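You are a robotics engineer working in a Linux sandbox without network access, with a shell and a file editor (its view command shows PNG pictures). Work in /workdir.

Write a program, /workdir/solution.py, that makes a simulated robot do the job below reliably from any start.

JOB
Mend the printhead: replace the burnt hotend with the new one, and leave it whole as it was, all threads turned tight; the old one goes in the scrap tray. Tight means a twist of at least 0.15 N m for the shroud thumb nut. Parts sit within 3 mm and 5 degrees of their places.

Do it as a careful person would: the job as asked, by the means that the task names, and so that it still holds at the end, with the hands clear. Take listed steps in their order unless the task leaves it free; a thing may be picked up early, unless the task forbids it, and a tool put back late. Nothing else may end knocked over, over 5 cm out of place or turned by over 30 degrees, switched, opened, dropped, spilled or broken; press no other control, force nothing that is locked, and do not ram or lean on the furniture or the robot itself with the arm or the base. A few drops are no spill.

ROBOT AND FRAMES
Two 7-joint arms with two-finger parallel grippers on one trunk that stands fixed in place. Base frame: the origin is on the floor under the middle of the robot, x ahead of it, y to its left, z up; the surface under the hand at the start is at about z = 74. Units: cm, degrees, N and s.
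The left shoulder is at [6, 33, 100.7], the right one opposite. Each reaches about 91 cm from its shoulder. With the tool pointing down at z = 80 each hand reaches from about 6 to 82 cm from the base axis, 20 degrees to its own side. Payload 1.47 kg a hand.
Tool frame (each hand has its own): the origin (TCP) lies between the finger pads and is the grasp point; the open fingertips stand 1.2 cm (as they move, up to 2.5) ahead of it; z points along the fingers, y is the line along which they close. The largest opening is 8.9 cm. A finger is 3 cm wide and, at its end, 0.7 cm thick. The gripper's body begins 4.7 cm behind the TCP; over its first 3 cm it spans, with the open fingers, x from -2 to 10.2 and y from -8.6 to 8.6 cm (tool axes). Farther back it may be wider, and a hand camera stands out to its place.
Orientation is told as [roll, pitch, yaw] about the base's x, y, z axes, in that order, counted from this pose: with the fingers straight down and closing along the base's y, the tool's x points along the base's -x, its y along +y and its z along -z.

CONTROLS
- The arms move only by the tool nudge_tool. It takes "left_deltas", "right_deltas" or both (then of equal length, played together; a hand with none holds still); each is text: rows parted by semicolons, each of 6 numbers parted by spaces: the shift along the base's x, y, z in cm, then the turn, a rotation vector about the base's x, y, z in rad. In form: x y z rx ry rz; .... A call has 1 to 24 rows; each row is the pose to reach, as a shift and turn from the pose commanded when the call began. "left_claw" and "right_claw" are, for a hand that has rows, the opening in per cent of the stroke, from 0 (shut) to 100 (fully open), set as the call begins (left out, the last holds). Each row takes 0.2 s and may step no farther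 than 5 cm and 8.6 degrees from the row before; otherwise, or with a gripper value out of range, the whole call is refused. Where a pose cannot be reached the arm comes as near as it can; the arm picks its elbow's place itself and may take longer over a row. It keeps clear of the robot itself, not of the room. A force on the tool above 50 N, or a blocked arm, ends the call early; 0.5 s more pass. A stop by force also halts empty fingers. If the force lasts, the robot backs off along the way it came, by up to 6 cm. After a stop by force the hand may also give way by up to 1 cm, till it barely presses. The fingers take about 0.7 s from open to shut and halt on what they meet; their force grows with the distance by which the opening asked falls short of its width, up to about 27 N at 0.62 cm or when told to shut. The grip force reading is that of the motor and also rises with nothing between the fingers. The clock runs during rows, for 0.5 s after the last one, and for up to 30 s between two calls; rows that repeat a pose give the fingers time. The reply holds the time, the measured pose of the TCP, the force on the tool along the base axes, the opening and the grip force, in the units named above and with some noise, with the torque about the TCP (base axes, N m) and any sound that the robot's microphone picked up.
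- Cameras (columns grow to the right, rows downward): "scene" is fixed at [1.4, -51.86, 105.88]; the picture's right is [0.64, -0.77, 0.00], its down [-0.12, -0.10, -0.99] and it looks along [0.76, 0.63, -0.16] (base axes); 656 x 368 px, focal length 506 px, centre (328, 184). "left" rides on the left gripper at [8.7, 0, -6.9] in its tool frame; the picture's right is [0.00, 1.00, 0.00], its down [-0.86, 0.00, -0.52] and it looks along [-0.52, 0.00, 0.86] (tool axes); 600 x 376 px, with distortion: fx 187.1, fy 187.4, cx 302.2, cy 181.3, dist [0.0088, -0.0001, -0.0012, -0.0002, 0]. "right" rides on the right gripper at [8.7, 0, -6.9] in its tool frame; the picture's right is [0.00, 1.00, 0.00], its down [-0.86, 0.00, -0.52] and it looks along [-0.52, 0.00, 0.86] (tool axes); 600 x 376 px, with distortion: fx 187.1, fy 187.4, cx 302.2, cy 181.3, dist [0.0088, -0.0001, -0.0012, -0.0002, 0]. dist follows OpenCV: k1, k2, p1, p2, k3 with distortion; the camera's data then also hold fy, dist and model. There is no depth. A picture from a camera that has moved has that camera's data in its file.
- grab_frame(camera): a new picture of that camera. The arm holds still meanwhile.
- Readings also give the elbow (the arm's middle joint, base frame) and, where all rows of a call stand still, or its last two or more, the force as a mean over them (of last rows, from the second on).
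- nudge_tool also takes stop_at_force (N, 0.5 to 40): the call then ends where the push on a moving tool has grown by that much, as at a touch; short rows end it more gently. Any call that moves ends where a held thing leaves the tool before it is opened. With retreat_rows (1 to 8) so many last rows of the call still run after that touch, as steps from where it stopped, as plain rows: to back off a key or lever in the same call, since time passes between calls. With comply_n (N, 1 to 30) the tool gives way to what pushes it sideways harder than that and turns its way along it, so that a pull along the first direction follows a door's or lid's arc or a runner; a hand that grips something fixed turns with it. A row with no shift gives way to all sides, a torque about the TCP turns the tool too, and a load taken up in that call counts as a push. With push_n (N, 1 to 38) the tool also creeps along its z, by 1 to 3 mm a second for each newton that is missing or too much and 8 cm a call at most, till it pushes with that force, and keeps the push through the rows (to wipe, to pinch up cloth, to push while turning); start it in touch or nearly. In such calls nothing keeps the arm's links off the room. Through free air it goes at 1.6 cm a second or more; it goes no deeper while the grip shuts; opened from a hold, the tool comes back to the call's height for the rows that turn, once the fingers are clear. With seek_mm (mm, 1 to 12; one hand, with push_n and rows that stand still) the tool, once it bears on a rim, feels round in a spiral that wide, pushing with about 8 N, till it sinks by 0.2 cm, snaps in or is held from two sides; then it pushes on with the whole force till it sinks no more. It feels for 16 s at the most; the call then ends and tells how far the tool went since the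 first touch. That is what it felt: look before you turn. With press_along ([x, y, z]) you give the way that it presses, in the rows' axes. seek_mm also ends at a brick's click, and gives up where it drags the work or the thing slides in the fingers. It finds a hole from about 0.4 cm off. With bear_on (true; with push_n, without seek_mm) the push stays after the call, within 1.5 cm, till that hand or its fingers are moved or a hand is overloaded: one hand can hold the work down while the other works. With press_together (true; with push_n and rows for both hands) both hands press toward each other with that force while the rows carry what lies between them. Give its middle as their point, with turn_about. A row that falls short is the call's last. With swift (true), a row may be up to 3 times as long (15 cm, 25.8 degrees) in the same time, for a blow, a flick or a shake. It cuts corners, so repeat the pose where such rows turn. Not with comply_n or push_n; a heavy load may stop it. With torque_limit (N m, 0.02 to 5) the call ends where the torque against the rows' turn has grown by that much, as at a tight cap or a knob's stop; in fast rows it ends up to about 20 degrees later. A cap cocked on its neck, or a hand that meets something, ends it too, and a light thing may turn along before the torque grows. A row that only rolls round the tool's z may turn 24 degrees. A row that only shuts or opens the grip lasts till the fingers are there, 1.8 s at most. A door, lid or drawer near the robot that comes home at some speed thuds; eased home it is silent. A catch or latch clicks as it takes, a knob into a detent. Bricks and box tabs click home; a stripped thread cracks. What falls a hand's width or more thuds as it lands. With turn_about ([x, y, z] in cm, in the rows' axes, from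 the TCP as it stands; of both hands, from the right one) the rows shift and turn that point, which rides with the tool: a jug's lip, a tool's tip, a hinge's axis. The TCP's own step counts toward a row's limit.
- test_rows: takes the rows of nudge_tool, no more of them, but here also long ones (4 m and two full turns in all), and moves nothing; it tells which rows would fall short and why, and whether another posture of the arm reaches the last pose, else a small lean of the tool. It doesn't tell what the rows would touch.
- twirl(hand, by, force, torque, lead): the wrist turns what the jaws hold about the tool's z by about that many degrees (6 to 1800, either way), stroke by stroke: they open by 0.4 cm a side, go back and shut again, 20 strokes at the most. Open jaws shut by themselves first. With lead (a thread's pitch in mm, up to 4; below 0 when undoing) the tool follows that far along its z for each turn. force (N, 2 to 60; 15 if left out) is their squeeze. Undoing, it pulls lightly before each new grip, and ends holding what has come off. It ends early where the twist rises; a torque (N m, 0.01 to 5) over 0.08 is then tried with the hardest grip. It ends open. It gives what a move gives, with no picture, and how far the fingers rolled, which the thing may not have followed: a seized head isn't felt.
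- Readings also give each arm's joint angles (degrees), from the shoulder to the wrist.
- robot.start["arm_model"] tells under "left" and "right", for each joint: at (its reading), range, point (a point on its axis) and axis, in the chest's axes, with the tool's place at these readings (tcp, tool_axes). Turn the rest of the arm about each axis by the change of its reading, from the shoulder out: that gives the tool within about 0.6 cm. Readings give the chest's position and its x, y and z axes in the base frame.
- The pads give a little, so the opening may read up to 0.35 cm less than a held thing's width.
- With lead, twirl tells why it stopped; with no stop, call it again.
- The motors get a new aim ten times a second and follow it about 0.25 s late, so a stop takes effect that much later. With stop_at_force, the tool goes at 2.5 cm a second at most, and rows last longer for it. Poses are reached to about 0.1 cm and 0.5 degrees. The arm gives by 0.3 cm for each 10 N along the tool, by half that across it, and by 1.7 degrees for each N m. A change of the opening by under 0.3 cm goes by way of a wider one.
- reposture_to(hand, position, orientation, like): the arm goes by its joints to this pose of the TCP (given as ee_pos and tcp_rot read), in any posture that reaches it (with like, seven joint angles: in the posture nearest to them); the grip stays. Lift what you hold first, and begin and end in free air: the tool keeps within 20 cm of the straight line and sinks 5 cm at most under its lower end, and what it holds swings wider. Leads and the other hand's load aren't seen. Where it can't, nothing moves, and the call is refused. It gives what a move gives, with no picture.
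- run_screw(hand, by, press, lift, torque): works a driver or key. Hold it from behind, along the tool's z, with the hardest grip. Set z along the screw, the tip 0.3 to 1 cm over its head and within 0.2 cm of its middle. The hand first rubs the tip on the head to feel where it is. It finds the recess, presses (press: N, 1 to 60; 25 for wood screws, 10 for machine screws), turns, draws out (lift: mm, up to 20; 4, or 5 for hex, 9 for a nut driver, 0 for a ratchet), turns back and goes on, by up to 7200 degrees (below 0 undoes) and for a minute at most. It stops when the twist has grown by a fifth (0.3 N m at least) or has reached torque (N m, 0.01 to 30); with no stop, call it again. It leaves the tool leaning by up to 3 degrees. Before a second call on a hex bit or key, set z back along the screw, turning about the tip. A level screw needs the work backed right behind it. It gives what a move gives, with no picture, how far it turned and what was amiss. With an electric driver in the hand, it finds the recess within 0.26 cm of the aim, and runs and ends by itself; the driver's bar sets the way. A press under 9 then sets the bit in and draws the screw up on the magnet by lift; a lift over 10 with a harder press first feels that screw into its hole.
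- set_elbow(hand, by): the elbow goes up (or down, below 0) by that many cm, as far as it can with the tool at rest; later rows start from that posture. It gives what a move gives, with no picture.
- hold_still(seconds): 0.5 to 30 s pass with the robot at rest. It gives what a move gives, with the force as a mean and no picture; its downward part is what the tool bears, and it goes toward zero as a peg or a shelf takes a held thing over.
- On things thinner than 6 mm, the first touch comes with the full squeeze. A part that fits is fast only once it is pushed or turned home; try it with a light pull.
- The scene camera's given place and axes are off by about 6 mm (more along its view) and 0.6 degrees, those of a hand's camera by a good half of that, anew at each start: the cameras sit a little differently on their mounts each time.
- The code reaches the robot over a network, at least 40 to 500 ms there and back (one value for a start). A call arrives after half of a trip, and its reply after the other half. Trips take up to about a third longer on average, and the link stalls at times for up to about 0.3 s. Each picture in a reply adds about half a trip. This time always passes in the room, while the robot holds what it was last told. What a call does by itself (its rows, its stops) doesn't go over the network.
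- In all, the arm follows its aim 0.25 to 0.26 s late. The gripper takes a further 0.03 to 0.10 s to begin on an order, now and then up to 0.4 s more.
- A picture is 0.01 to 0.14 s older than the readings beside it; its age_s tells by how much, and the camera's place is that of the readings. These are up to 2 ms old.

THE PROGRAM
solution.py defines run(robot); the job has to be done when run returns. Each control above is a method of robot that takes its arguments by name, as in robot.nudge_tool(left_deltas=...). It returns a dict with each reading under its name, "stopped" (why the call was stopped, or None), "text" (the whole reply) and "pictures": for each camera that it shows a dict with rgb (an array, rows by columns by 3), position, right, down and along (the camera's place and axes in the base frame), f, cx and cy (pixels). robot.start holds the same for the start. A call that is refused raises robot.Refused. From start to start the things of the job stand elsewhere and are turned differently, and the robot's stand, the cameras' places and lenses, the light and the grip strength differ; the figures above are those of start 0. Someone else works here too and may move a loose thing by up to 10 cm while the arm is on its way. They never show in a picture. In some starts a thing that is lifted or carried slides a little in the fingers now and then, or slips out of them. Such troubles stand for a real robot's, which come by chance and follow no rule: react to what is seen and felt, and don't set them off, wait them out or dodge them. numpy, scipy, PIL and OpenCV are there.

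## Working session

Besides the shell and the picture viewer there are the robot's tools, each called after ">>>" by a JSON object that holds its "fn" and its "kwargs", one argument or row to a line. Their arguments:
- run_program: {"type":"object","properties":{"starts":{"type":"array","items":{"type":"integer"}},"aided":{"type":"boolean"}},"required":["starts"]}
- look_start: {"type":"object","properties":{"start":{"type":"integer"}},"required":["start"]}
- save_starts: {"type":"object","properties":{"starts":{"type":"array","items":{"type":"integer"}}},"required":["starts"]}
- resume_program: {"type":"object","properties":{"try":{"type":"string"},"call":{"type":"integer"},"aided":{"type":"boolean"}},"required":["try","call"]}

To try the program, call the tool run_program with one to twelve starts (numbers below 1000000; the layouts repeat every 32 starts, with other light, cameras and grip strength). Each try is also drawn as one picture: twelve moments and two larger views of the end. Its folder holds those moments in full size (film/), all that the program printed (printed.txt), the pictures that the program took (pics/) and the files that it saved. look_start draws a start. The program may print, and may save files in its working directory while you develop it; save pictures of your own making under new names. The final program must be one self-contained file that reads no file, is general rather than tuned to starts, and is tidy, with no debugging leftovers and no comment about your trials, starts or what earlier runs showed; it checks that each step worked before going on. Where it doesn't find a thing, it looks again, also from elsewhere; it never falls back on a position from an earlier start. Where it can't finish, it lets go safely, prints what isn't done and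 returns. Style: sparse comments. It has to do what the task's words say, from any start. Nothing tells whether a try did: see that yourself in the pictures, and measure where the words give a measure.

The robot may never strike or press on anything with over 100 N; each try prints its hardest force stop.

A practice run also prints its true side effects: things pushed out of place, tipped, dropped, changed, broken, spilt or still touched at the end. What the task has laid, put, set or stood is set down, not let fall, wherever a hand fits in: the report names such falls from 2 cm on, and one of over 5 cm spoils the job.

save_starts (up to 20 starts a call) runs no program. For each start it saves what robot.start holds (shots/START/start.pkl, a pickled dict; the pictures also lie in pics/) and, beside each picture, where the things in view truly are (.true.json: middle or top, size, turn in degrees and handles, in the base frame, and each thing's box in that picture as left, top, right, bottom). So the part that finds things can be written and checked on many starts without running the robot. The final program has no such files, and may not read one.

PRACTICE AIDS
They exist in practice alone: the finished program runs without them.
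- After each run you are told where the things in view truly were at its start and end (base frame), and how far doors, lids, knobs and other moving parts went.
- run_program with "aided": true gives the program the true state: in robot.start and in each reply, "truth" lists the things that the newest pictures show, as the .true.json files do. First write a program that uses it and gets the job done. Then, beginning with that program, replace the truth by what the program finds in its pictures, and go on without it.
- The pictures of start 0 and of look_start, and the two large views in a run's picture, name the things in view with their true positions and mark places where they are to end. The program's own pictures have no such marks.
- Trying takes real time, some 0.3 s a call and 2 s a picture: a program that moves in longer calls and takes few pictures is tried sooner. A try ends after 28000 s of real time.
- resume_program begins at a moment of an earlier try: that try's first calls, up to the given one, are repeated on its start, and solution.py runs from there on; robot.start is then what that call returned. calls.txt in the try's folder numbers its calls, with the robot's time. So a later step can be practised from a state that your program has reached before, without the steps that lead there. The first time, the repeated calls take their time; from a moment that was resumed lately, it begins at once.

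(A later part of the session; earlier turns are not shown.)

```bash
cd /workdir && cat src/d_hand.py src/e_scene.py
```

```text
# ---------------------------------------------------------------- hands

@lru_cache
def gripper_points(width):
    tip, half = fingertip_reach(width), width / 2
    finger = np.vstack([filled((-1.5, 1.5), (half, half + 0.7), (tip - 1.8, tip)),
                        filled((-1.5, 1.5), (half, half + 1.4), (tip - 4.2, tip - 1.8), 1.2),
                        filled((-1.9, 1.9), (half, half + 2.6), (-4.7, tip - 4.2), 1.5)])
    return np.vstack([finger, finger * [1, -1, 1],
                      filled((-2, 2), (-8.6, 8.6), (-7.7, -4.7), 2.1),
                      filled((2, 10.3), (-2.4, 2.4), (-7.7, -5.2), 2.6),
                      filled((-4.5, 11.6), (-4.5, 4.5), (-12, -8), 4.6),
                      box((-4.5, 4.5), (-4.5, 4.5), (-29, -23, -17))])


def yaw_and_tilt(axes):
    turned = axes @ TOOL_DOWN
    yaw = np.degrees(np.arctan2(turned[1, 0] - turned[0, 1], turned[0, 0] + turned[1, 1]))
    return yaw, Rotation.from_matrix(turned @ turn("z", -yaw)).as_rotvec()


class Hand:
    def __init__(self, robot, name, readings):
        self.robot, self.name, self.readings = robot, name, readings
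        self.side = 1 if name == "left" else -1
        self.shoulder = np.array([6, 33 * self.side, 100.7])
        self.home = Pose(np.array([36, 30 * self.side, 100.0]), tool_axes(30 * self.side))
        self.mount = np.zeros(6)
        self.part = self.grip = self.hold = None

    def read(self, key):
        return np.array(self.readings[f"{self.name}_{key}"], float)

    @property
    def pose(self):
        return Pose(self.read("ee_pos"), turn("xyz", self.read("tcp_rot")) @ TOOL_DOWN)

    @property
    def width(self):
        return float(self.read("gripper_width"))

    def wrist_angle(self, pose):
        """Roughly what the last joint would read at a pose."""
        return wrap(self.side * (yaw_and_tilt(pose.R)[0] - 1.3 * heading(pose.p - self.shoulder)) - 196)

    def wrist_travel(self, pose):
        downward = self.pose.R[2, 2] < -0.75
        return self.wrist_angle(pose) - (self.read("joint angles")[6] if downward else self.wrist_angle(self.pose))

    def stretch(self, pose):
        """How far the wrist would be from the shoulder at a pose."""
        along, across = pose.R[:, 2], pose.p - self.shoulder
        depth = across @ along
        return np.hypot(depth - 24.7, np.linalg.norm(across - depth * along) - 7.6)

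    def reaches(self, pose, spare=0.0):
        along = pose.R[:, 2]
        natural = along[2] < -0.75 or abs(wrap(heading(along) - heading(pose.p - self.shoulder))) < 35
        return natural and 25 < self.stretch(pose) < 64.2 - spare and abs(self.wrist_angle(pose)) < 168 - 10 * spare

    def at_height(self, pose, height):
        """A pose put at a height, and drawn in as far as the arm's length demands."""
        pose = pose.shifted(UP * (height - pose.p[2]))
        return pose.shifted(unit((self.shoulder - pose.p) * (1 - UP)) * max(0, self.stretch(pose) - 64.5))

    def outline(self, opening=0.0):
        """Points on the hand and what it holds, in the tool's frame."""
        points = gripper_points(round(max(self.width, opening), 1))
        return np.vstack([points, self.hold.apply(self.part.shape.points)]) if self.part else points

    def look(self):
        return View(self.robot.grab_frame(camera=self.name)["pictures"][self.name], self.mount, self.width)

    def call(self, control, **arguments):
        try:
            reply = getattr(self.robot, control)(**arguments)
        except self.robot.Refused as refusal:
            raise Trouble(f"a move was refused ({refusal})") from None
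        self.readings.update(reply)
        if self.part and (self.width < EMPTY or "left the tool" in (reply["stopped"] or "")):
            part, self.part = self.part, None
            part.lose(self.pose.times(self.hold))
            raise Trouble(f"the {part.name} slipped out of the fingers")
        return reply

    def rows(self, rows, opening=None, **options):
        """Plays rows; returns why they were stopped, if they were."""
        options[f"{self.name}_deltas"] = ";".join(" ".join(f"{value:.4f}" for value in row) for row in rows)
        if opening is not None:
            options[f"{self.name}_claw"] = min(100.0, 100 * opening / 8.85)
        return self.call("nudge_tool", **options)["stopped"]

    def line(self, start, end, step):
        """Poses from start to end that turn the way the wrist has room for."""
        (yaw, tilt), (end_yaw, end_tilt) = yaw_and_tilt(start.R), yaw_and_tilt(end.R)
        swing = wrap(end_yaw - yaw)
        if abs(swing) > 25 or flat_distance(start.p, end.p) > 6:
            expected = self.side * self.wrist_travel(end)
            swing = expected + wrap(swing - expected)
        degrees = abs(swing) + np.degrees(np.linalg.norm(end_tilt - tilt))
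        count = int(max(np.linalg.norm(end.p - start.p) / step, degrees / 8)) + 1
        return [Pose(start.p + f * (end.p - start.p),
                     Rotation.from_rotvec(tilt + f * (end_tilt - tilt)).as_matrix() @ tool_axes(yaw + f * swing))
                for f in np.arange(1, count + 1) / count]

    def follow(self, path, opening=None):
        path = path + path[-1:]
        for first in range(0, len(path), 20):
            start = self.pose
            poses = self.line(start, path[first], 4.5) + path[first + 1:first + 20]
            if len(poses) > 24:
                raise FallsShort(f"the {self.name} hand does not get to its place")
            stopped = self.rows([offset(start, pose) for pose in poses], opening)
            if stopped and "force" in stopped:
                raise Trouble(f"the {self.name} hand met something")

    def move(self, target, opening=None, step=1.2):
        self.follow(self.line(self.pose, target, step), opening)

    def rise(self, by, opening=None):
        self.move(self.pose.shifted(UP * by), opening)

    def square_up(self):
        """Goes home by the joints, with the elbow straight up: from that posture the arm reaches farthest."""
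        with suppress(Trouble):
            self.call("reposture_to", hand=self.name, position=self.home.p.tolist(),
                      orientation=[0, 0, 30 * self.side], like=HOME_JOINTS)

    def settle(self, target, within=0.05):
        """Trims away what friction in the joints leaves of an error."""
        for _ in range(4):
            error = offset(self.pose, target)
            if np.linalg.norm(error[:2]) < within and abs(error[2]) < 0.12 and np.linalg.norm(error[3:]) < within / 6:
                return
            if np.linalg.norm(error[:3]) > 2 or np.linalg.norm(error[3:]) > 0.14:
                break
            self.rows([error * (1 if np.linalg.norm(error[:3]) > 0.25 else 0.65)])
        if np.linalg.norm(self.pose.p - target.p) > 0.4 or angle_between(self.pose.R, target.R) > 4:
            raise FallsShort(f"the {self.name} hand does not get to its place")

    def feel(self, shift, force, step=0.15):
        """Creeps along a shift; tells whether it touched something."""
        count = int(np.linalg.norm(shift) / step) + 1
        row = np.r_[shift, 0, 0, 0] / count
        for first in range(0, count, 24):
            if self.rows(np.outer(np.arange(1, min(24, count - first) + 1), row), stop_at_force=force):
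                return True
        return False

    def set_fingers(self, opening):
        self.rows(np.zeros((2, 6)), opening)

    def let_go(self, opening):
        part, self.part = self.part, None
        if part:
            part.pose = self.pose.times(self.hold)
        self.set_fingers(opening)

    def twirl(self, degrees, **options):
        reply = self.call("twirl", hand=self.name, by=degrees, lead=np.sign(degrees) * THREAD_PITCH_MM, **options)
        return abs(reply.get("fingers rolled", 0)), reply["stopped"] or ""


def offset(start, end):
    return np.r_[end.p - start.p, Rotation.from_matrix(end.R @ start.R.T).as_rotvec()]


# ---------------------------------------------------------------- the bench and what is on it

Grip = namedtuple("Grip", "pose width rest across lean offset")


def make_grips(rests, yaws, middle=0.0):
    """Poses of the tool in a part's frame. At yaws of 0 and 180 it closes along the part's y, at others across.

    rests: for each way of lying, the width to grip, the level for the fingertips and the least for their corners.
    """
    grips = []
    for (rest, (width, level, least)), yaw in product(rests.items(), yaws):
        for lean, aside in [(0, 0), (14, 0), (-14, 0), (25, 0), (-25, 0), (0, 0.9), (0, -0.9)]:
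            tips = turn("z", yaw) @ [aside, 0, max(level, least + 1.5 * abs(np.sin(np.radians(lean))))] + [middle, 0, 0]
            axes = tool_axes(yaw, lean)
            tool = Pose(np.zeros(3), turn("y", rest)).times(Pose(tips - fingertip_reach(width) * axes[:, 2], axes))
            grips.append(Grip(tool, width, rest, yaw % 180 != 0, lean, aside))
    return grips


class Part:
    """A loose thing. Its first grip is the one that it is seated with."""

    def __init__(self, name, shape, grips=(), turns=(np.eye(3),), mark=None):
        self.name, self.shape, self.grips, self.turns = name, shape, grips, turns
        self.mark = mark
        self.pose = None
        self.seat = None
        self.seated = False
        self.missing = False
        self.failed = []
        self.relays = 0

    def lose(self, last_seen):
        self.pose, self.seated, self.missing = last_seen, False, True

    def find_at(self, pose):
        """The shroud looks the same either way round: its ears are taken to have turned the least."""
        if self.shape is SHROUD and abs(pose.R[2, 2]) > 0.7 and (pose.R * self.pose.R).sum(0) @ (0.3, 1, 0) < 0:
            pose = Pose(pose.p, pose.R @ turn("z", 180))
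        self.pose, self.missing = pose, False

    def alike(self, pose):
        """The poses that it may be taken to have: by its symmetry, or since the fingers will turn it so."""
        return [Pose(pose.p, pose.R @ axes) for axes in self.turns]

    def by_mark(self, view, pose):
        """An upright pose, made exact by the round mark on the part's top; None if that is not seen."""
        if self.mark is None or pose.R[2, 2] < 0.97:
            return None
        kind, height = self.mark
        mark = pose.apply([0, 0, height])
        pixel = view.disc(mark, kind)
        return None if pixel is None else pose.shifted(view.on_plane(pixel, mark[2]) - mark)

    def signs(self, view, pose):
        """How many details bear out a pose: the mark on the top, and a nut's bore at the end that faces the camera."""
        facing = unit(pose.local(view.camera().p))[2]
        end = pose.apply([(0, 0, 0.85 * np.sign(facing))])
        bore = self.shape is NUT and abs(facing) > 0.35 and view.sample(view.masks["green"], end)[0] < 0.5
        return int(bore) + (self.by_mark(view, pose) is not None)


def make_hotend(name, shape):
    grips = make_grips({0: (2.2, -0.26, -0.8)}, (0, 180), -0.6) + make_grips({0: (6.4, -0.65, -0.8)}, (90, 270), -0.3)
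    return Part(name, shape, grips, [turn("x", angle) for angle in (0, 13, -13)])


def make_nut():
    grips = make_grips({0: (2.2, -0.31, -0.55)} | dict.fromkeys((45, -45, 90, -90), (2.2, -0.35, -0.75)), (0,))
    grips += make_grips({90: (1.7, -0.45, -0.75), -90: (1.7, -0.45, -0.75), 180: (2.2, -0.4, -0.58)}, (90,))
    return Part("thumb nut", NUT, grips, [turn("z", angle) for angle in range(0, 360, 30)], ("insert", 0.85))


def make_shroud():
    grips = make_grips({0: (4.0, 0.55, 0.55), 90: (4.6, 1.15, 0.8), 180: (4.6, 0.2, 0.0)}, (0, 180))
    grips += make_grips({0: (4.0, 0.55, 0.55), 180: (4.6, -0.9, -1.15)}, (90, 270))
    return Part("fan shroud", SHROUD, grips, mark=("hub", 1.34))


HEAD_BOXES = [((-4.4, -7.5, -2), (5.5, 7.5, 0.35)), ((0, -7, 0), (2.2, 7, 2.1)), ((-1.9, -5.9, 2.1), (4.3, 5.9, 2.65)),
              ((-1.4, -1.45, 2.5), (1.4, 1.45, 3.3)), ((1.4, -1.45, 2.5), (2.1, 1.45, 4.3))]
HEAD_BOXES += [((-r, y - r, 2.5), (r, y + r, top)) for y in (STUD_SPAN, -STUD_SPAN) for r, top in ((0.5, 5.2), (0.2, STUD_TOP))]
TRAY_BOXES = [((-6.5, -5, -3), (6.5, 5, TRAY_FLOOR - 1.4))]
TRAY_BOXES += [((x - 0.4, -5, -3), (x + 0.4, 5, 1.4)) for x in (-6.2, 6.2)]
TRAY_BOXES += [((-6.5, y - 0.4, -3), (6.5, y + 0.4, 1.4)) for y in (-4.7, 4.7)]


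def box_distance(points, pose, low, high):
    local = pose.local(points)
    beyond = np.maximum(np.subtract(low, local), local - high)
    return np.linalg.norm(np.maximum(beyond, 0), axis=-1) + np.minimum(beyond.max(-1), 0)


class Scene:
    def __init__(self):
        self.head = None
        self.card = None
        self.card_width = 0.0
        self.open_spots = np.zeros((0, 3))
        self.side = 1
        self.burnt = make_hotend("burnt hotend", BURNT_HOTEND)
        self.new = make_hotend("new hotend", NEW_HOTEND)
        self.shroud = make_shroud()
        self.nuts = [make_nut(), make_nut()]
        self.tray = Part("scrap tray", TRAY)
        self.parts = [self.burnt, self.new, self.shroud, *self.nuts]

    def place_head(self, head):
        """Sets the printhead's frame, and with it the seats of its parts."""
        self.head = head
        seats = [(0, HOTEND_AXIS, 0), (0, HOTEND_AXIS, 0), (0, EAR_TOP - 0.4, 0),
                 (STUD_SPAN, EAR_TOP + 0.85, 90), (-STUD_SPAN, EAR_TOP + 0.85, 90)]
        for part, (y, z, yaw) in zip(self.parts, seats):
            part.seat = Pose(head.apply([0, y, z]), head.R @ turn("z", yaw * self.side))
            if part is not self.new:
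                part.pose, part.seated = part.seat, True

    def obstacles(self, without=None):
        card = Pose(self.card.p, self.card.R @ turn("y", CARD_LEAN))
        boxes = [(card, (0, -self.card_width / 2 - 1, -3), (8, self.card_width / 2 + 1, 31))]
        boxes += [(self.head, *limits) for limits in HEAD_BOXES]
        for part in self.parts + [self.tray]:
            if part is not without and part.pose is not None and not part.missing:
                boxes += [(part.pose, *limits) for limits in (TRAY_BOXES if part is self.tray else part.shape.boxes)]
        return boxes

    def clearance(self, points, without=None):
        return np.min([box_distance(points, *solid) for solid in self.obstacles(without)], axis=0)

    def room(self, points, without=None):
        """How near any of the points comes to anything but the bench."""
        middle = points.mean(0)
        radius = np.linalg.norm(points - middle, axis=1).max() + 3
        near = [solid for solid in self.obstacles(without) if box_distance(middle, *solid) < radius]
        return min([3.0] + [box_distance(points, *solid).min() for solid in near])

    def at_head(self, part, pose=None):
        """Whether a part may be lying on the printhead or against it."""
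        pose = pose or part.pose
        return box_distance(pose.apply(part.shape.corners), self.head, (-4.4, -7.5, -2), (5.5, 7.5, 12)).min() < 0.4

    def on_card(self, point):
        x, y, _ = self.card.local(point)
        return x > -0.3 and abs(y) < self.card_width / 2 + 3

    def in_tray(self, point, margin=0.0):
        return self.tray.pose is not None and (abs(self.tray.pose.local(point)[..., :2]) < np.add((6.2, 4.7), margin)).all(-1)

    def scrapped(self):
        return self.burnt.pose.p[2] < BENCH + 2 and self.in_tray(self.burnt.pose.p)

    def find_head(self, views):
        """The printhead shows as two green nuts with the orange shroud between them; the card's pictures lie farther."""
        nuts = []
        for first, second in combinations(views, 2):
            for (a, _), (b, _) in product(first.blobs("green", 25), second.blobs("green", 25)):
                point, miss = triangulate([(first, a), (second, b)])
                if miss < 0.9 and abs(point[2] - BENCH - EAR_TOP - 1) < 1.8:
                    nuts.append(point)
        heads = []
        for a, b in permutations(nuts, 2):
            head = Pose(np.r_[(a + b)[:2] / 2, BENCH], turn("z", heading(a - b) - 90))
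            plate = head.apply(filled((-2.3, 2.3), (-3.5, 3.5), (EAR_TOP, EAR_TOP), 0.3))
            orange = np.mean([view.sample(view.masks["orange"], plate).mean() for view in views])
            if a[1] > b[1] and abs(np.linalg.norm(a - b) - 2 * STUD_SPAN) < 1.2 and orange > 0.12:
                heads.append(head)
        if heads:
            self.place_head(min(heads, key=lambda head: head.p[0]))
        return bool(heads)

    def find_card(self, views):
        """The card's foot is the long line behind the printhead where the bench turns white."""
        plane = self.head.p + grid(np.arange(2, 30, 0.2), np.arange(-45, 45, 0.5), [0.0])[:, :, 0]
        edge = []
        for view in views:
            white, bench = (view.sample(view.masks[colour], plane) > 0.5 for colour in ("white", "bench"))
            begins = bench[:-8] & bench[1:-7] & ~white[2:-6] & white[5:-3] & white[8:] & (white[3:-5] | ~bench[3:-5])
            edge += [plane[column.argmax() + 3, j] for j, column in enumerate(begins.T) if column.any()]
        lines = []
        for yaw in np.arange(-25, 25.1, 1.0):
            local = Pose(self.head.p, turn("z", yaw)).local(np.reshape(edge, (-1, 3)))
            for distance in np.arange(3, 18, 0.3):
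                along = local[abs(local[:, 0] - distance) < 0.5, 1]
                lines.append((len(along), yaw, distance, along))
        count, yaw, distance, along = max(lines, key=lambda line: line[0])
        if count < 30:
            return False
        along = max((along[(along >= end) & (along < end + CARD_WIDTH + 1)] for end in along), key=len)
        low, high = along.min(), along.max()
        frame = Pose(self.head.p, turn("z", yaw))
        self.card = Pose(frame.apply([distance, (low + high) / 2, 0]), frame.R)
        self.card_width = max(high - low, 2 * CARD_WIDTH - (high - low))
        return True

    def find_open_spots(self, views):
        """Places before the printhead with bare bench all round."""
        plane = self.head.p + grid(np.arange(-22, 12, 0.5), np.arange(-36, 30, 0.5), [0.0])[:, :, 0]
        bare = np.max([view.sample(view.masks["bench"] * (view.masks["light"] < 0.45), plane) for view in views], 0)
        inner = cv2.erode((bare > 0.5).astype(np.uint8), np.ones((13, 13)), borderValue=0)
        self.open_spots = plane[::3, ::3][inner[::3, ::3] > 0]
        return len(self.open_spots) > 50

    def sightings(self, part, view):
        """Places on the bench's level behind patches of the part's colour, the likeliest first."""
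        others = [other for other in self.parts if other is not part and other.shape is part.shape and not other.missing]
        points = []
        for pixel, area in view.blobs(part.shape.colours[-1], 20):
            point = view.on_plane(pixel, BENCH + 1.1)
            size = area * (np.linalg.norm(point - view.camera().p) / view.focal[0]) ** 2 / part.shape.area
            taken = any(np.linalg.norm(view.project(other.pose.p) - pixel) < np.sqrt(area) for other in others)
            if 0.08 < size < 9 and not taken and not self.on_card(point) and flat_distance(point, self.head.p) < 45:
                far = 0 if part.pose is None else flat_distance(point, part.pose.p)
                points.append((far / 10 + abs(np.log(size / 0.9)), pixel, point))
        return [(pixel, point) for _, pixel, point in sorted(points, key=lambda item: item[0])[:4]]

    def lying(self, part, point, yaw, rest=0):
        floor = TRAY_FLOOR if part is not self.tray and self.in_tray(point) else 0
        return part.shape.lying(point, yaw, rest).shifted(UP * floor)

    def settled(self, part, pose, rest):
        """A freely fitted pose, laid flat if it is nearly so, and never sunk into the bench."""
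        flat, axis = self.lying(part, pose.p, heading(pose.R[:, 1]) - 90, rest), part.shape.axis
        lean = np.degrees(np.ptp(np.arccos(np.clip([pose.R[2, axis], flat.R[2, axis]], -1, 1))))
        if lean < 14 and pose.p[2] < flat.p[2] + 1.4:
            return flat
        return pose.shifted(UP * max(0, BENCH - pose.apply(part.shape.corners)[:, 2].min()))

    def match(self, part, views, point, rest):
        """The part's likeliest poses near a point, lying flat in a given way, with their scores."""
        # A nut's outlines differ by less than a camera's aim may be off.
        slack, count = (2.0, 3) if part.shape is NUT and len(views) > 2 else (0.0, 1)
        starts = [self.lying(part, point, yaw, rest) for yaw in part.shape.yaws(rest)]
        rough = [fit(part.shape, views, start, (1.5, 1.5, 0, 0, 0, 25), blurs=(3,), slack=slack) for start in starts]
        rough.sort(key=lambda result: -result[1])
        return [fit(part.shape, views, pose, (1, 1, 0, 0, 0, 15), slack=slack) for pose, _ in rough[:count]]

    def search(self, part, views):
        """The pose of an upright part in any one of some views, or None."""
        found = []
        for view in views:
            for _, point in self.sightings(part, view):
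                pose, score = self.match(part, [view], point, 0)[0]
                shown = view.sample(view.masks["clear"], pose.apply(part.shape.points)).mean()
                if score > 0.55:
                    found.append((score + 0.5 * shown, pose))
        return max(found, key=lambda item: item[0])[1] if found else None

    def dark_things(self):
        """Corners of the solids that are as dark as the burnt hotend."""
        solids = [self.head.apply(box(*zip(low, high)).clip((-9, -9, 0), None)) for low, high in HEAD_BOXES]
        return solids + ([] if self.shroud.missing else [self.shroud.pose.apply(SHROUD.pieces[-1][1])])

    def find_fins(self, views):
        """On the printhead the burnt hotend shows only by the stripes of its fins: their strength, and its pose."""
        found = []
        for height in np.arange(1.8, 8.1, 0.25):
            plane = self.head.p + grid(np.arange(-9, 9, 0.08), np.arange(-12, 12, 0.08), [height])[:, :, 0]
            field = cv2.GaussianBlur(np.mean([view.stripes(plane) for view in views], 0), (0, 0), 5)
            strength = np.linalg.norm(field, axis=2)
            at = np.unravel_index(strength.argmax(), strength.shape)
            found.append((strength[at], Pose(plane[at] - UP * 0.6, turn("z", heading(field[at]) / 2))))
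        return max(found, key=lambda item: item[0])

    def recognise(self, part, views, point):
        """The pose of a part that may lie in any way, from views of it from several sides; or None."""
        sights = []
        for view in views:
            pixels = [pixel for pixel, _ in self.sightings(part, view)]
            if pixels:
                sights.append((view, min(pixels, key=lambda pixel: np.linalg.norm(pixel - view.project(point)))))
        if len(sights) < 2:
            return None
        point = triangulate(sights)[0]
        found = []
        for rest in part.shape.rests:
            if point[2] < BENCH + 3.2:
                found += self.match(part, views, point, rest)
            if self.room(point[None], part) < np.linalg.norm(part.shape.corners, axis=1).max():
                starts = [Pose(point, part.shape.lying(point, yaw, rest).R) for yaw in part.shape.yaws(rest)]
                rough = [fit(part.shape, views, start, (1, 1, 1, 20, 20, 25), blurs=(3,)) for start in starts]
                pose, score = fit(part.shape, views, max(rough, key=lambda result: result[1])[0], (1, 1, 1, 20, 20, 20))
                found.append((self.settled(part, pose, rest), score - 0.03))
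        ranked = [(score + 0.2 * np.mean([part.signs(view, pose) for view in views]), pose)
                  for pose, score in found if score > 0.27]
        return max(ranked, key=lambda item: item[0])[1] if ranked else None
```

```bash
cd /workdir && cat src/f_handling.py
```

```text
# ---------------------------------------------------------------- handling

HOVER = 4.5
LOOKOUTS = [(52, 16, 99, 10, -20), (56, 24, 96, 25, -25), (45, 13, 102, 10, -10)]
Pick = namedtuple("Pick", "cost hand pose grip opening")


def opening_for(grip):
    return min(grip.width + 2.0, 1.4 * max(grip.width, 3.0))


def is_plain(grip):
    return not (grip.rest or grip.across or grip.offset)


class Handling:
    """Finding, picking up, carrying and setting down."""

    def __init__(self, robot):
        readings = dict(robot.start)
        self.hands = [Hand(robot, name, readings) for name in ("left", "right")]
        self.scene = Scene()

    @property
    def main(self):
        """The hand on the printhead's side; its camera is the calibrated one."""
        return self.hands[0 if self.scene.side > 0 else 1]

    def travel(self, hand, target, opening=None):
        """Goes to a pose over whatever lies between; what is carried stays low."""
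        for other in self.hands:
            if other is not hand and np.linalg.norm(other.pose.p - other.home.p) > 3 and target is not hand.home:
                self.park(other)
        start, step = hand.pose, 1.3 if hand.part else 2.5
        if flat_distance(start.p, target.p) < 0.8 and angle_between(start.R, target.R) < 6:
            return hand.move(target, opening)
        points, line = hand.outline(opening or 0), [start] + hand.line(start, target, step)
        heights = []
        for pose in line:
            height = min(start.p[2], target.p[2]) if hand.part else pose.p[2]
            height = max(height, BENCH + 3.1 - (points @ pose.R[2]).min())
            while height < BENCH + 27 and self.scene.room(hand.at_height(pose, height).apply(points), hand.part) < 0.9:
                height += 0.4
            heights.append(height)
        heights = np.maximum(heights, np.maximum(heights[1:] + heights[-1:], heights[:1] + heights[:-1]))
        heights = np.minimum(np.maximum.accumulate(heights), np.maximum.accumulate(heights[::-1])[::-1])
        corners = [start, *map(hand.at_height, line, heights), target]
        path = [pose for a, b in zip(corners, corners[1:]) for pose in hand.line(a, b, step * 1.2)]
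        hand.follow(path, opening)

    def park(self, hand):
        self.travel(hand, hand.home)
        hand.square_up()

    def lookout(self, hand, number):
        x, y, z, yaw, pitch = LOOKOUTS[number]
        return Pose(np.array([x, y * hand.side, z], float), tool_axes(yaw * hand.side, pitch))

    def viewpoints(self, point, distances):
        """Up to three posts, each a hand and its pose, that look down at a point from different sides."""
        hand = min(self.hands, key=lambda hand: (max(70, flat_distance(point, hand.shoulder)), hand is not self.main))
        sight, chosen = np.array([-0.45, 0, 0.89]), []
        for distance, pitch, yaw in product(distances, (0, -22, 22), range(20, 380, 30)):
            axes = tool_axes(yaw * hand.side, pitch)
            tool = Pose(point - axes @ (sight * distance + [8.7, 0, -6.9]), axes)
            fresh = all(axes @ sight @ (other.R @ sight) < 0.8 for other in chosen)
            if fresh and hand.reaches(tool, 0.5) and self.scene.room(tool.apply(gripper_points(8.85))) > 1.5:
                chosen.append(tool)
        now = hand.read("joint angles")[6]
        return [(hand, tool) for tool in sorted(chosen[:3], key=lambda tool: -np.sign(now) * hand.wrist_angle(tool))]

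    def look_for(self, hand, part):
        view = hand.look()
        if part is self.scene.burnt:
            view.hide(self.scene.dark_things())
        return view

    def look_from(self, hand, tool, part=None):
        with suppress(FallsShort):
            self.travel(hand, tool, 8.85)
        return self.look_for(hand, part)

    def find(self, part):
        scene, strength, fins = self.scene, 0, None
        if part is scene.burnt and flat_distance(part.pose.p, scene.head.p) < 13:
            posts = self.viewpoints(scene.head.p + UP * 3.5, (16, 22, 29, 38))
            strength, fins = scene.find_fins([self.look_from(*post) for post in posts])
            if flat_distance(fins.p, part.seat.p) < 0.5 and abs(fins.p[2] - part.seat.p[2]) < 0.7 and not part.failed:
                fins = part.seat
        pose = fins if strength > 0.1 and scene.at_head(part, fins) else self.look_round(part) or fins
        if pose is None:
            raise GiveUp(f"the {part.name} is nowhere to be seen")
        part.find_at(pose)

    def look_round(self, part):
        """Looks for a part where it was last seen, round the printhead, and from farther off."""
        scene = self.scene
        places = [scene.head.p + UP * 2]
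        if part.pose is not None:
            places.insert(0, np.r_[part.pose.p[:2], BENCH + 1])
        posts = [post for place in places for post in self.viewpoints(place, (24, 32))]
        posts += [(hand, self.lookout(hand, number)) for number in range(len(LOOKOUTS)) for hand in self.hands]
        for hand, tool in posts:
            view = self.look_from(hand, tool, part)
            if part is scene.tray:
                poses = [scene.search(part, [view])]
            else:
                poses = (self.examine(part, view, pixel, point) for pixel, point in scene.sightings(part, view)[:2])
            pose = next((pose for pose in poses if pose is not None), None)
            if pose is not None:
                return pose
        return None

    def examine(self, part, view, pixel, point):
        """Looks from all sides at something of the part's colour; returns the part's pose, if that is what it is."""
        for height in (6, 3.5):
            raised = view.on_plane(pixel, BENCH + height)
            if box_distance(raised, self.scene.head, (-3, -6, 0), (4.3, 6, 8)) < 0:
                point = view.on_plane(pixel, BENCH + 4.5)
        views = [self.look_from(*post, part) for post in self.viewpoints(point, (17, 22, 29, 38))]
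        return self.scene.recognise(part, views, point)

    def check_place(self, hand, part):
        """Looks at a loose part from near by; tells whether it is where it was thought to be."""
        view, before = self.look_for(hand, part), part.pose
        pose, score = fit(part.shape, [view], before, (0.7, 0.7, 0, 0, 0, 10))
        marked = part.by_mark(view, pose)
        if marked is not None:
            pose = marked
        elif part is self.scene.tray or score < 0.45:
            pose = self.scene.search(part, [view]) if part is self.scene.tray else None
        if pose is None:
            part.lose(before)
            raise Trouble(f"the {part.name} is not where it was")
        part.pose = pose
        return flat_distance(pose.p, before.p) < 1.2

    def room_for(self, hand, part, pose, grip, opening=None, spare=0.0):
        """How much room the open hand has on its way down to a grip; below 0 if it cannot get there."""
        tool = pose.times(grip.pose)
        if tool.R[2, 2] > -0.1 or not hand.reaches(tool, spare) or hand.stretch(tool.shifted(UP * HOVER)) > 64.7:
            return -1
        points = tool.apply(gripper_points(opening or opening_for(grip)))
        if points[:, 2].min() < BENCH + 0.15:
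            return -1
        return self.scene.room(np.vstack([points, points + UP * 1.2, points + UP * 2.4]), part)

    def picks(self, part):
        """The ways to take hold of a part where it lies, the best first."""
        picks = []
        for hand, pose, grip in product(self.hands, part.alike(part.pose), part.grips):
            tool = pose.times(grip.pose)
            tilt = np.degrees(np.arccos(np.clip(-tool.R[2, 2], -1, 1)))
            fitting = hand is self.main and tilt < 5 and is_plain(grip) if part.seated else tilt < 42
            tried = sum(np.linalg.norm(tool.p - other.p) < 0.8 and angle_between(tool.R, other.R) < 12 for other in part.failed)
            cost = tilt / 8 + 2 * abs(grip.offset) + max(0, grip.width - 4.6) + 4 * tried + (hand is not self.main)
            cost += abs(hand.wrist_angle(tool) + 55) / 250 + max(0, hand.stretch(tool) - 63)
            for opening, extra in ((opening_for(grip), 0), (grip.width + 1, 2.5)) if fitting else ():
                room = self.room_for(hand, part, pose, grip, opening)
                if room > -0.5:
                    picks.append(Pick(cost + extra + 12 * max(0, 0.4 - room), hand, pose, grip, opening))
                if room > 0.2:
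                    break
        return sorted(picks, key=lambda pick: pick.cost)

    def spots(self, part, pose):
        """Free places for a part in a given pose, turned about the upright at will; the handiest first."""
        scene, spots = self.scene, self.scene.open_spots
        spots = spots[scene.clearance(spots + UP, part) > 3.9]
        spots = spots[[not scene.in_tray(spot, 1) and scene.card.local(spot)[0] < -8 for spot in spots]]
        choices = product(spots, range(-165, 181, 15))
        for spot, swing in sorted(choices, key=lambda c: flat_distance(c[0], pose.p) + abs(c[1]) / 12):
            place = part.shape.on_bench(spot, turn("z", swing) @ pose.R)
            if scene.room(place.apply(part.shape.corners), part) > 2.9:
                yield place

    def flat_spots(self, part, pose, grip):
        return self.spots(part, part.shape.lying(pose.p, heading(pose.R[:, 1]) - 90, grip.rest))

    def plan(self, part, goals):
        """A pick and where to take the part: to a goal, or else to a spot from which it can get there.

        goals: gives the part's poses that would do for a hand and a grip.
        """
        ends = []
        for hand, grip in product(self.hands, part.grips):
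            goal = next((goal for goal in goals(hand, grip) if self.room_for(hand, part, goal, grip) > 0.35), None)
            if goal is not None:
                ends.append((hand, grip, goal))
        picks = self.picks(part)
        lies_well = part.seated or part is self.scene.burnt or not self.scene.at_head(part)
        for pick, (hand, grip, goal) in product(picks if lies_well else (), ends):
            if pick.hand is hand and pick.grip is grip and pick.cost < max(picks[0].cost, 1) + 4.5 + 3 * part.relays:
                return pick, goal, True
        for pick in picks[:5] if ends else ():
            onward = [(hand, grip) for hand, grip, _ in ends if abs(grip.rest) == abs(pick.grip.rest)]
            onward = sorted(onward, key=lambda way: (not is_plain(way[1]), abs(way[1].lean)))[:4]
            for spot in self.flat_spots(part, pick.pose, pick.grip):
                if self.room_for(pick.hand, part, spot, pick.grip) > 0.5 and (not onward or any(
                        self.room_for(hand, part, pose, grip, spare=1.2) > 0.8
                        for (hand, grip), pose in product(onward, part.alike(spot)) if abs(pose.R[2, 1]) < 0.1)):
                    return pick, spot, False
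        part.lose(part.pose)
        raise Trouble(f"there is no way to move the {part.name}")

    def fetch(self, part, goals):
        """Gets a part into a hand that can take it to one of the goals; returns both."""
        for _ in range(6):
            pick, goal, final = self.plan(part, goals)
            if self.take(part, pick):
                part.relays = 0 if final else part.relays + 1
                if final:
                    return pick.hand, goal
                self.set_down(pick.hand, goal)
                if pick.grip.rest != 0 or pick.pose.R[2, 2] < 0.95:
                    self.find(part)
                    break
        raise Trouble(f"the {part.name} is not yet in hand")

    def reach_round(self, hand, part, tool, opening):
        self.travel(hand, tool.shifted(UP * 3), opening)
        hand.settle(tool.shifted(UP * 3), 0.2)
        if hand.feel(tool.p - hand.pose.p, 5, step=0.35):
            self.miss(hand, part, opening)
        hand.settle(tool, 0.07 if part.seated else 0.15)

    def miss(self, hand, part, opening):
        hand.set_fingers(opening)
        hand.rise(HOVER)
        if not part.seated:
            part.lose(part.pose)
        raise Trouble(f"the fingers did not get hold of the {part.name}")

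    def take(self, part, pick):
        """Takes hold of a part and lifts it; returns False if it is seen to have moved."""
        _, hand, pose, grip, opening = pick
        turned = part.pose.R.T @ pose.R
        part.failed.append(pose.times(grip.pose))
        if not self.scene.at_head(part) or (part.pose.p[2] < BENCH + 1.6 and part is not self.scene.burnt):
            self.travel(hand, pose.times(grip.pose).shifted(UP * HOVER), opening + 1)
            if not self.check_place(hand, part):
                return False
            pose = Pose(part.pose.p, part.pose.R @ turned)
        self.reach_round(hand, part, pose.times(grip.pose), opening)
        hand.set_fingers(0)
        if not 0.7 * grip.width < hand.width < grip.width + 0.25:
            self.miss(hand, part, opening)
        hand.part, hand.grip, hand.hold = part, grip, Pose(hand.pose.local(pose.p), grip.pose.R.T)
        hand.hold.p[1] = grip.pose.inverse().p[1]
        part.failed = []
        self.lift(hand)
        return True

    def lift(self, hand):
        """Draws the held part out of its seat, or out from under the printhead's edge."""
        part, scene = hand.part, self.scene
        if scene.at_head(part):
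            points = hand.pose.apply(hand.outline())
            points = points[scene.clearance(points, part) > 0.3]

            def snags(aside):
                shifts = [aside / 2 + UP * 0.3] + [aside + UP * height for height in np.arange(0.3, 4, 0.4)]
                return sum((scene.clearance(points + shift, part) < 0.15).sum() for shift in shifts)

            asides = [turn("z", yaw) @ [far, 0, 0] for far in (1.5, 3) for yaw in range(0, 360, 45)]
            aside = min([np.zeros(3)] + ([] if part.seated else asides), key=snags)
            if aside.any():
                hand.feel(UP * 0.3, 12)
                hand.feel(aside, 8, step=0.2)
            if hand.feel(UP * 1.8, 12, step=0.2):
                hand.let_go(hand.width + 1.5)
                hand.rise(HOVER)
                if np.linalg.norm(part.pose.p - part.seat.p) < 0.8:
                    part.pose, part.seated = part.seat, True
                else:
                    part.lose(part.pose)
                raise Trouble(f"the {part.name} does not come free")
        part.seated = False

    def set_down(self, hand, goal):
        """Should this fail, the spot is not used again."""
        part, spots = hand.part, self.scene.open_spots
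        self.scene.open_spots = spots[flat_distance(spots, goal.p) > 3]
        tool = goal.times(hand.hold.inverse())
        self.travel(hand, tool.shifted(UP * 2.6))
        hand.settle(tool.shifted(UP * 2.6), 0.4)
        touched = hand.feel(tool.p + UP * 0.9 - hand.pose.p, 3, step=0.3) or hand.feel(-UP * 2.2, 2.5)
        if touched and hand.pose.p[2] > tool.p[2] + 1.4:
            hand.rise(3)
            raise Trouble(f"something is in the way of the {part.name}")
        self.scene.open_spots = spots
        tipped = tool.R[2, 2] > -0.75
        if tipped:
            hand.rise(0.2)
        hand.let_go(hand.width + 1.2)
        part.pose = Pose(np.r_[part.pose.p[:2], goal.p[2]], goal.R)
        hand.move(hand.pose.shifted(UP - 6 * tool.R[:, 2] if tipped else UP * HOVER))

    def put_by(self, hand):
        """Sets the held part down on the nearest free spot."""
        part, grip = hand.part, hand.grip
        spots = self.flat_spots(part, hand.pose.times(hand.hold), grip)
        spots = (spot for spot in spots if abs(hand.wrist_travel(spot.times(grip.pose))) < 190)
        spot = next((spot for spot in spots if self.room_for(hand, part, spot, grip, spare=1) > 0.5), None)
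        if spot is None:
            raise GiveUp(f"there is no room for the {part.name}")
        self.set_down(hand, spot)
        self.check_place(hand, part)

    def take_away(self, part):
        """Moves a part from the printhead to a free spot."""
        while self.scene.at_head(part):
            picks = self.picks(part)
            if not picks:
                part.lose(part.pose)
                raise Trouble(f"there is no way to take hold of the {part.name}")
            seated = part.seated
            if self.take(part, picks[0]):
                self.put_by(picks[0].hand)
                if not seated and part.mark:
                    self.find(part)

    def stand_up(self, part):
        """Tips a part that lies on its side or its top till it is upright.

        A nut takes up to a quarter turn at a time. The shroud is stood on an ear, past its balance, and let sink.
        """

        def tipped(hand, grip):
            rest = min(part.shape.rests[1:], key=lambda rest: abs(np.cos(np.radians(rest)) - part.pose.R[2, 2]))
            axes = tool_axes(180, 80 if part.shape is SHROUD and rest == 180 else min(50, rest - 25)) @ grip.pose.R.T
            if hand is not self.main or grip[2:] != (rest, rest == 180, -25, 0) or axes[2, 2] < -0.5:
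                return ()
            return (spot.shifted(UP * 0.6) for spot in islice(self.spots(part, Pose(part.pose.p, axes)), 1500))

        for _ in range(6):
            self.take_away(part)
            if part.mark is None or part.pose.R[2, 2] > 0.9:
                return
            self.set_down(*self.fetch(part, tipped))
            self.find(part)
        raise Trouble(f"the {part.name} does not stand up")

    def regroup(self):
        """Puts by what is held, and finds what has gone astray or may have been knocked by it."""
        scene = self.scene
        for hand in self.hands:
            if part := hand.part:
                self.put_by(hand)
                part.lose(part.pose)
            if abs(hand.read("joint angles")[2]) > 65:
                self.park(hand)
        for _ in range(20):
            part = next((part for part in [scene.tray] + scene.parts if part.missing), None)
            if part is None:
                break
            before = part.pose
            self.find(part)
            if part is not scene.tray and scene.in_tray(part.pose.p, 4):
                scene.tray.lose(scene.tray.pose)
            if before is not None and np.linalg.norm(part.pose.p - before.p) > 2:
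                for other in scene.parts:
                    known = other is part or other.seated or other.missing or (other is scene.burnt and scene.scrapped())
                    if not known and flat_distance(other.pose.p, part.pose.p) < (13 if part is scene.tray else 9):
                        other.lose(other.pose)
```

```bash
cd /workdir && cat src/g_job.py; cat build.py; cat x_drop.py
```

```text
# ---------------------------------------------------------------- the job

class Job(Handling):
    def survey(self):
        scene, views = self.scene, {hand: [] for hand in self.hands}
        for hand in self.hands:
            hand.square_up()
        for number in range(len(LOOKOUTS)):
            for hand in self.hands:
                hand.move(self.lookout(hand, number), 8.85, step=4.0)
            for hand in self.hands:
                views[hand].append(hand.look())
            every = sum(views.values(), [])
            if scene.find_head(every) and scene.find_card(every) and scene.find_open_spots(every):
                break
        else:
            raise GiveUp("the printhead was not found")
        scene.side = 1 if scene.head.p[1] > -2 else -1
        for part in (scene.tray, scene.new):
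            part.pose = scene.search(part, every)
            part.missing = part.pose is None
        self.calibrate()
        scene.find_card(views[self.main])

    def calibrate(self):
        """Finds the printhead and the main camera's true place together, from looks all round."""
        hand, scene, sights = self.main, self.scene, []

        def marks(values):
            head = Pose(values[6:9], turn("z", values[9]))
            return head, head.apply([(0, STUD_SPAN, EAR_TOP + 1.7), (0, -STUD_SPAN, EAR_TOP + 1.7),
                                     (0, 0, EAR_TOP + 0.94 + values[10])])

        def misfit(values):
            places = marks(values)[1]
            errors = [(view.project(places[i], view.camera(values[:6])) - pixel) / 0.3 for view, i, pixel in sights]
            return np.concatenate(errors + [values[:3] / 0.5, values[3:6] / 0.012, [(values[8] - BENCH) / 0.02],
                                            (values[6:10] - start[6:10]) / 5, values[10:] / 0.04])

        values = start = np.r_[hand.mount, scene.head.p, heading(scene.head.R[:, 0]), 0]
        for back, up, yaw in [(2, 17, 25), (0, 11.5, 25), (0, 11.5, 80), (0, 11.5, 130), (0, 11.5, 190), (0, 11.5, 255)]:
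            tool = Pose(scene.head.apply([-back, 0, up]), tool_axes(yaw * hand.side))
            while scene.room(tool.apply(gripper_points(8.85))) < 1.5:
                tool = tool.shifted([-1, 0, 0.5])
            view = self.look_from(hand, tool)
            nuts = [fit(NUT, [view], nut.seat, (1, 1, 0, 0, 0, 0), blurs=(5, 2.5, 0.8))[0] for nut in scene.nuts]
            guesses = [nut.apply([0, 0, 0.85]) for nut in nuts]
            guesses.append(np.mean(guesses, 0) - UP * 0.76)
            for i, guess in enumerate(guesses):
                pixel = view.disc(guess, "hub" if i == 2 else "insert")
                if pixel is not None:
                    sights.append((view, i, pixel))
            result = least_squares(misfit, values, loss="soft_l1", x_scale="jac")
            values = result.x
            hand.mount[:] = values[:6]
            scene.place_head(marks(values)[0])
        if len(sights) < 10 or np.median(abs(result.fun[:2 * len(sights)])) > 2:
            raise Trouble("the looks at the printhead do not agree")

    def reach_nut(self, nut):
        grip = nut.grips[0]
        self.reach_round(self.main, nut, nut.pose.times(grip.pose), opening_for(grip))

    def take_off_nut(self, nut):
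        hand = self.main
        if nut.seated:
            self.reach_nut(nut)
            turned, stopped = 0, ""
            while "come off" not in stopped:
                if turned > 2 * THREAD_DEGREES or hand.width < EMPTY:
                    hand.rise(HOVER, 4.2)
                    nut.lose(nut.seat)
                    raise Trouble("a thumb nut did not come off in the fingers")
                rolled, stopped = hand.twirl(-1800, force=40)
                turned += max(rolled, 200)
            hand.part, hand.grip, hand.hold = nut, nut.grips[0], nut.grips[0].pose.inverse()
            hand.set_fingers(0)
            self.lift(hand)
            self.put_by(hand)
        self.take_away(nut)

    def take_off_shroud(self):
        self.take_away(self.scene.shroud)

    def tray_places(self):
        scene, part = self.scene, self.scene.burnt
        offsets = sorted(product((0, -1.3, 1.3, -2.6, 2.6), (0, -1.1, 1.1, -2.1, 2.1)), key=lambda o: np.hypot(*o))
        places = [scene.lying(part, scene.tray.pose.apply([x, y, 0]), yaw) for x, y in offsets for yaw in range(0, 360, 15)]
        return [place for place in places if scene.in_tray(place.apply(part.shape.corners), -0.9).all()]

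    def scrap_old_hotend(self):
        scene, part = self.scene, self.scene.burnt
        if scene.scrapped():
            return
        places = self.tray_places()
        hand, _ = self.fetch(part, lambda hand, grip: places * is_plain(grip))
        grip = hand.grip._replace(pose=hand.hold.inverse())
        for looks in range(4):
            places = sorted(self.tray_places(), key=lambda place: abs(hand.wrist_travel(place.times(grip.pose))) // 40)
            goal = next((place for place in places if self.room_for(hand, part, place, grip) > 0.8), None)
            goal = goal or next((place for place in places if self.room_for(hand, part, place, grip) > 0.2), None)
            if goal is None:
                raise Trouble("the scrap tray is out of this hand's reach")
            tool = goal.times(grip.pose)
            if looks and flat_distance(tool.p, hand.pose.p) < 2.5:
                break
            self.travel(hand, tool.shifted(UP * 3.5))
            self.check_place(hand, scene.tray)
        self.set_down(hand, goal)
        self.check_place(hand, scene.tray)
        self.check_place(hand, part)
        if not scene.scrapped():
            raise Trouble("the burnt hotend is not in the tray")

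    def seen_hold(self, hand):
        """The held part's pose in the tool's frame, supposing that it has not slid along the fingers."""
        part, tool, view = hand.part, hand.pose, hand.look()
        expected = tool.times(hand.hold)
        if part.mark:
            pose = part.by_mark(view, expected)
        else:
            pose, score = fit(part.shape, [view], expected, (0.5, 0, 0, 0, 0, 0), tool.R)
            pose = pose if score > 0.5 else None
        if pose is None or flat_distance(pose.p, expected.p) > 0.3:
            raise Trouble(f"the {part.name} has shifted in the fingers")
        return tool.inverse().times(pose)

    def bring_over_seat(self, part, above):
        """Fetches a part and holds it at an offset from its seat; returns the tool's pose with the part home."""
        self.stand_up(part)
        hand, goal = self.fetch(part, lambda hand, grip: [part.seat] * (hand is self.main and is_plain(grip) and not grip.lean))
        before = hand.hold = self.seen_hold(hand)
        self.travel(hand, goal.times(hand.hold.inverse()).shifted(above))
        hand.hold = self.seen_hold(hand)
        if np.linalg.norm(hand.hold.p - before.p) > 0.18:
            raise Trouble(f"the {part.name} has slid in the fingers")
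        tool = goal.times(hand.hold.inverse())
        hand.settle(tool.shifted(above), 0.06)
        return tool

    def sink_onto_studs(self, tool):
        hand = self.main
        hand.feel(UP * (tool.p[2] - hand.pose.p[2] - 0.5), 3, step=0.1)
        if hand.pose.p[2] > tool.p[2] + 0.27:
            hand.rows(np.zeros((5, 6)), push_n=6, seek_mm=3)
        if hand.pose.p[2] > tool.p[2] + 0.27:
            hand.feel(UP * 2, 12, step=0.2)
            raise Trouble(f"the {hand.part.name} does not go onto its stud")

    def leave_in_seat(self, part):
        hand = self.main
        hand.let_go(opening_for(part.grips[0]))
        hand.rise(3)
        view = hand.look()
        pose, score = fit(part.shape, [view], part.seat, (0.3, 0.3, 0, 0, 0, 3))
        marked = part.by_mark(view, pose)
        pose = marked or pose
        seen = marked is not None or score > 0.5
        if not seen or np.linalg.norm(pose.p - part.seat.p) > 0.27 or angle_between(pose.R, part.seat.R) > 4:
            part.lose(part.pose)
            raise Trouble(f"the {part.name} does not sit right")
        part.pose, part.seated = part.seat, True

    def fit_new_hotend(self):
        hand, part, inward = self.main, self.scene.new, self.scene.head.R[:, 0]
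        tool = self.bring_over_seat(part, UP * 1.9 - inward * 0.3)
        # Low enough for the fins to meet the fork, yet with the collar above it; then the neck drops in.
        placed = not hand.feel(UP * (tool.p[2] + 1.12 - hand.pose.p[2]), 3, step=0.1)
        placed = placed and hand.feel(inward * 0.8, 2.5, step=0.04)
        for force in (6, 14) if placed else ():
            hand.feel(UP * (tool.p[2] - hand.pose.p[2] - 0.4), force, step=0.1)
            if hand.pose.p[2] < tool.p[2] + 0.2:
                return self.leave_in_seat(part)
        hand.feel(UP * 2, 15, step=0.2)
        raise Trouble("the new hotend does not go into its cradle")

    def fit_shroud(self):
        self.sink_onto_studs(self.bring_over_seat(self.scene.shroud, UP * 1.9))
        self.leave_in_seat(self.scene.shroud)

    def nut_gap(self, nut):
        """How far a nut on its stud stands above its seat, or None if it is not seen there."""
        view = self.main.look()
        gaps = np.arange(-0.5, 1.5, 0.01)
        for guess in (0, 0.4, 0.8):
            pixel = view.disc(nut.seat.p + UP * (0.85 + guess), "insert")
            if pixel is not None:
                errors = np.linalg.norm(view.project(nut.seat.p + np.outer(gaps + 0.85, UP)) - pixel, axis=1)
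                return gaps[errors.argmin()] if errors.min() < 4 else None
        return None

    def fit_nut(self, nut):
        hand = self.main
        if nut.seated:
            self.reach_nut(nut)
        else:
            tool = self.bring_over_seat(nut, UP * (THREAD_LENGTH + 1.1))
            self.sink_onto_studs(tool.shifted(UP * THREAD_LENGTH))
            hand.part, nut.pose, nut.seated = None, nut.seat, True
        turned, tight = 0, False
        while not tight and turned < THREAD_DEGREES + 600 and hand.width > EMPTY:
            rolled, stopped = hand.twirl(int(np.clip(THREAD_DEGREES + 200 - turned, 200, 1800)), force=20, torque=TIGHT)
            turned += max(rolled, 50)
            tight = "rose to the torque" in stopped
        for torque in (0.19, 0.17, 0.16):
            tight = tight or "rose to the torque" in hand.twirl(120, force=40, torque=torque)[1]
        hand.rise(2)
        self.travel(hand, nut.seat.times(nut.grips[0].pose).shifted(UP * 3), 5.2)
        gap = self.nut_gap(nut)
        if gap is None or gap > 0.7:
            nut.lose(nut.seat)
            raise Trouble("a thumb nut is not on its thread")
        nut.pose = nut.seat.shifted(UP * max(gap, 0))
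        if gap > 0.2 and tight:
            self.take_off_nut(nut)
            raise Trouble("a thumb nut jammed before it was home")
        if gap > 0.2 or not tight:
            raise Trouble("a thumb nut is not tight yet")

    def attempt(self, step, *arguments):
        for _ in range(25):
            try:
                if self.scene.card is not None:
                    self.regroup()
                return step(*arguments)
            except Trouble as trouble:
                print(f"Trying again: {trouble}.")
        raise GiveUp("the step failed again and again")

    def stand_back(self):
        for hand in self.hands:
            try:
                if hand.part:
                    self.put_by(hand)
                if self.scene.card is not None:
                    self.travel(hand, hand.home)
            except (Trouble, GiveUp) as trouble:
                print(f"While standing back: {trouble}.")


def run(robot):
    job = Job(robot)
    first, second = job.scene.nuts
    steps = [("find the printhead", job.survey),
             ("take off the first thumb nut", job.take_off_nut, first),
             ("take off the second thumb nut", job.take_off_nut, second),
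             ("take off the fan shroud", job.take_off_shroud),
             ("put the burnt hotend in the scrap tray", job.scrap_old_hotend),
             ("fit the new hotend", job.fit_new_hotend),
             ("fit the fan shroud", job.fit_shroud),
             ("fit and tighten the first thumb nut", job.fit_nut, first),
             ("fit and tighten the second thumb nut", job.fit_nut, second)]
    try:
        while steps:
            job.attempt(*steps[0][1:])
            steps.pop(0)
        print("The printhead is mended.")
    except (GiveUp, robot.Refused) as reason:
        print(f"Stopped: {reason}. Not done: {'; '.join(step[0] for step in steps)}.")
    job.stand_back()
"""build.py final | dev [stop=N] [skip=a,b] [resume=runs/X/stepN.pkl]"""
import sys,glob,pickle,base64
s=''.join(open(f).read() for f in sorted(glob.glob('src/*.py')))
if sys.argv[1]!='final':
    o=dict(a.split('=') for a in sys.argv[2:])
    s+=open('hooks.py').read()+'STOP_AFTER=%s\nSKIP=[%s]\n'%(o.get('stop',99),o.get('skip',''))
    if 'resume' in o:
        b=open(o['resume'],'rb').read();print('resume at call',pickle.loads(b)['n'])
        s+='import base64\nRESUME=_pk.loads(base64.b64decode(%r))\n'%base64.b64encode(b)
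    else:s+='RESUME=None\n'
    if 'extra' in o:s+=open(o['extra']).read()
open('solution.py','w').write(s);compile(s,'solution.py','exec');print(len(s.splitlines()),'lines')
_RNG=[None];_DROPS={};_follow=Hand.follow;_init=Job.__init__
def _init2(self,robot):
    _init(self,robot);_JOB[0]=self;_RNG[0]=np.random.default_rng(int(abs(robot.start['left_ee_pos'][0])*100+abs(robot.start['right_ee_pos'][1])*1e4)+SEED)
Job.__init__=_init2
SEED=0;PDROP={2:.3,3:.3,4:.6,5:.6,6:.7,7:.6,8:.5,9:.5};MAXD=1
def _follow2(self,path,opening=None):
    rng=_RNG[0];sc=_JOB[0].scene;st=_STEP[0]
    if self.part and len(path)>4 and _DROPS.get(st,0)<MAXD and rng.random()<PDROP.get(st,0):
        w=np.array([3. if sc.at_head(self.part,p.times(self.hold)) else 1. for p in path]);k=rng.choice(len(path),p=w/w.sum())
        _DROPS[st]=_DROPS.get(st,0)+1;_follow(self,path[:k+1],opening);part=self.part
        self.let_go(self.width+1.5);part.lose(part.pose)
        raise Trouble('DROP %s at %s'%(part.name,_r(sc.head.local(part.pose.p),1)))
    return _follow(self,path,opening)
Hand.follow=_follow2
def _fit_nut(self,nut):
    tool=self.bring_over_seat(nut,UP*(THREAD_LENGTH+1.1));self.sink_onto_studs(tool.shifted(UP*THREAD_LENGTH))
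    h=self.main;h.part,nut.pose,nut.seated=None,nut.seat,True;h.twirl(170,force=20,torque=TIGHT);h.rise(3)
_fit_nut.__name__='fit_nut';Job.fit_nut=_fit_nut
_feel=Hand.feel
def _feel2(self,shift,force,step=0.15):
    rng=_RNG[0];sc=_JOB[0].scene;st=_STEP[0]
    if self.part and shift[2]>1.7 and force==12 and _DROPS.get(st,0)<MAXD and rng.random()<0.2:
        _DROPS[st]=_DROPS.get(st,0)+1;_feel(self,shift*rng.uniform(.3,1),force,step);part=self.part
        self.let_go(self.width+1.0);part.lose(part.pose)
        raise Trouble('DROP in lift %s at %s'%(part.name,_r(sc.head.local(part.pose.p),1)))
    return _feel(self,shift,force,step)
Hand.feel=_feel2
```

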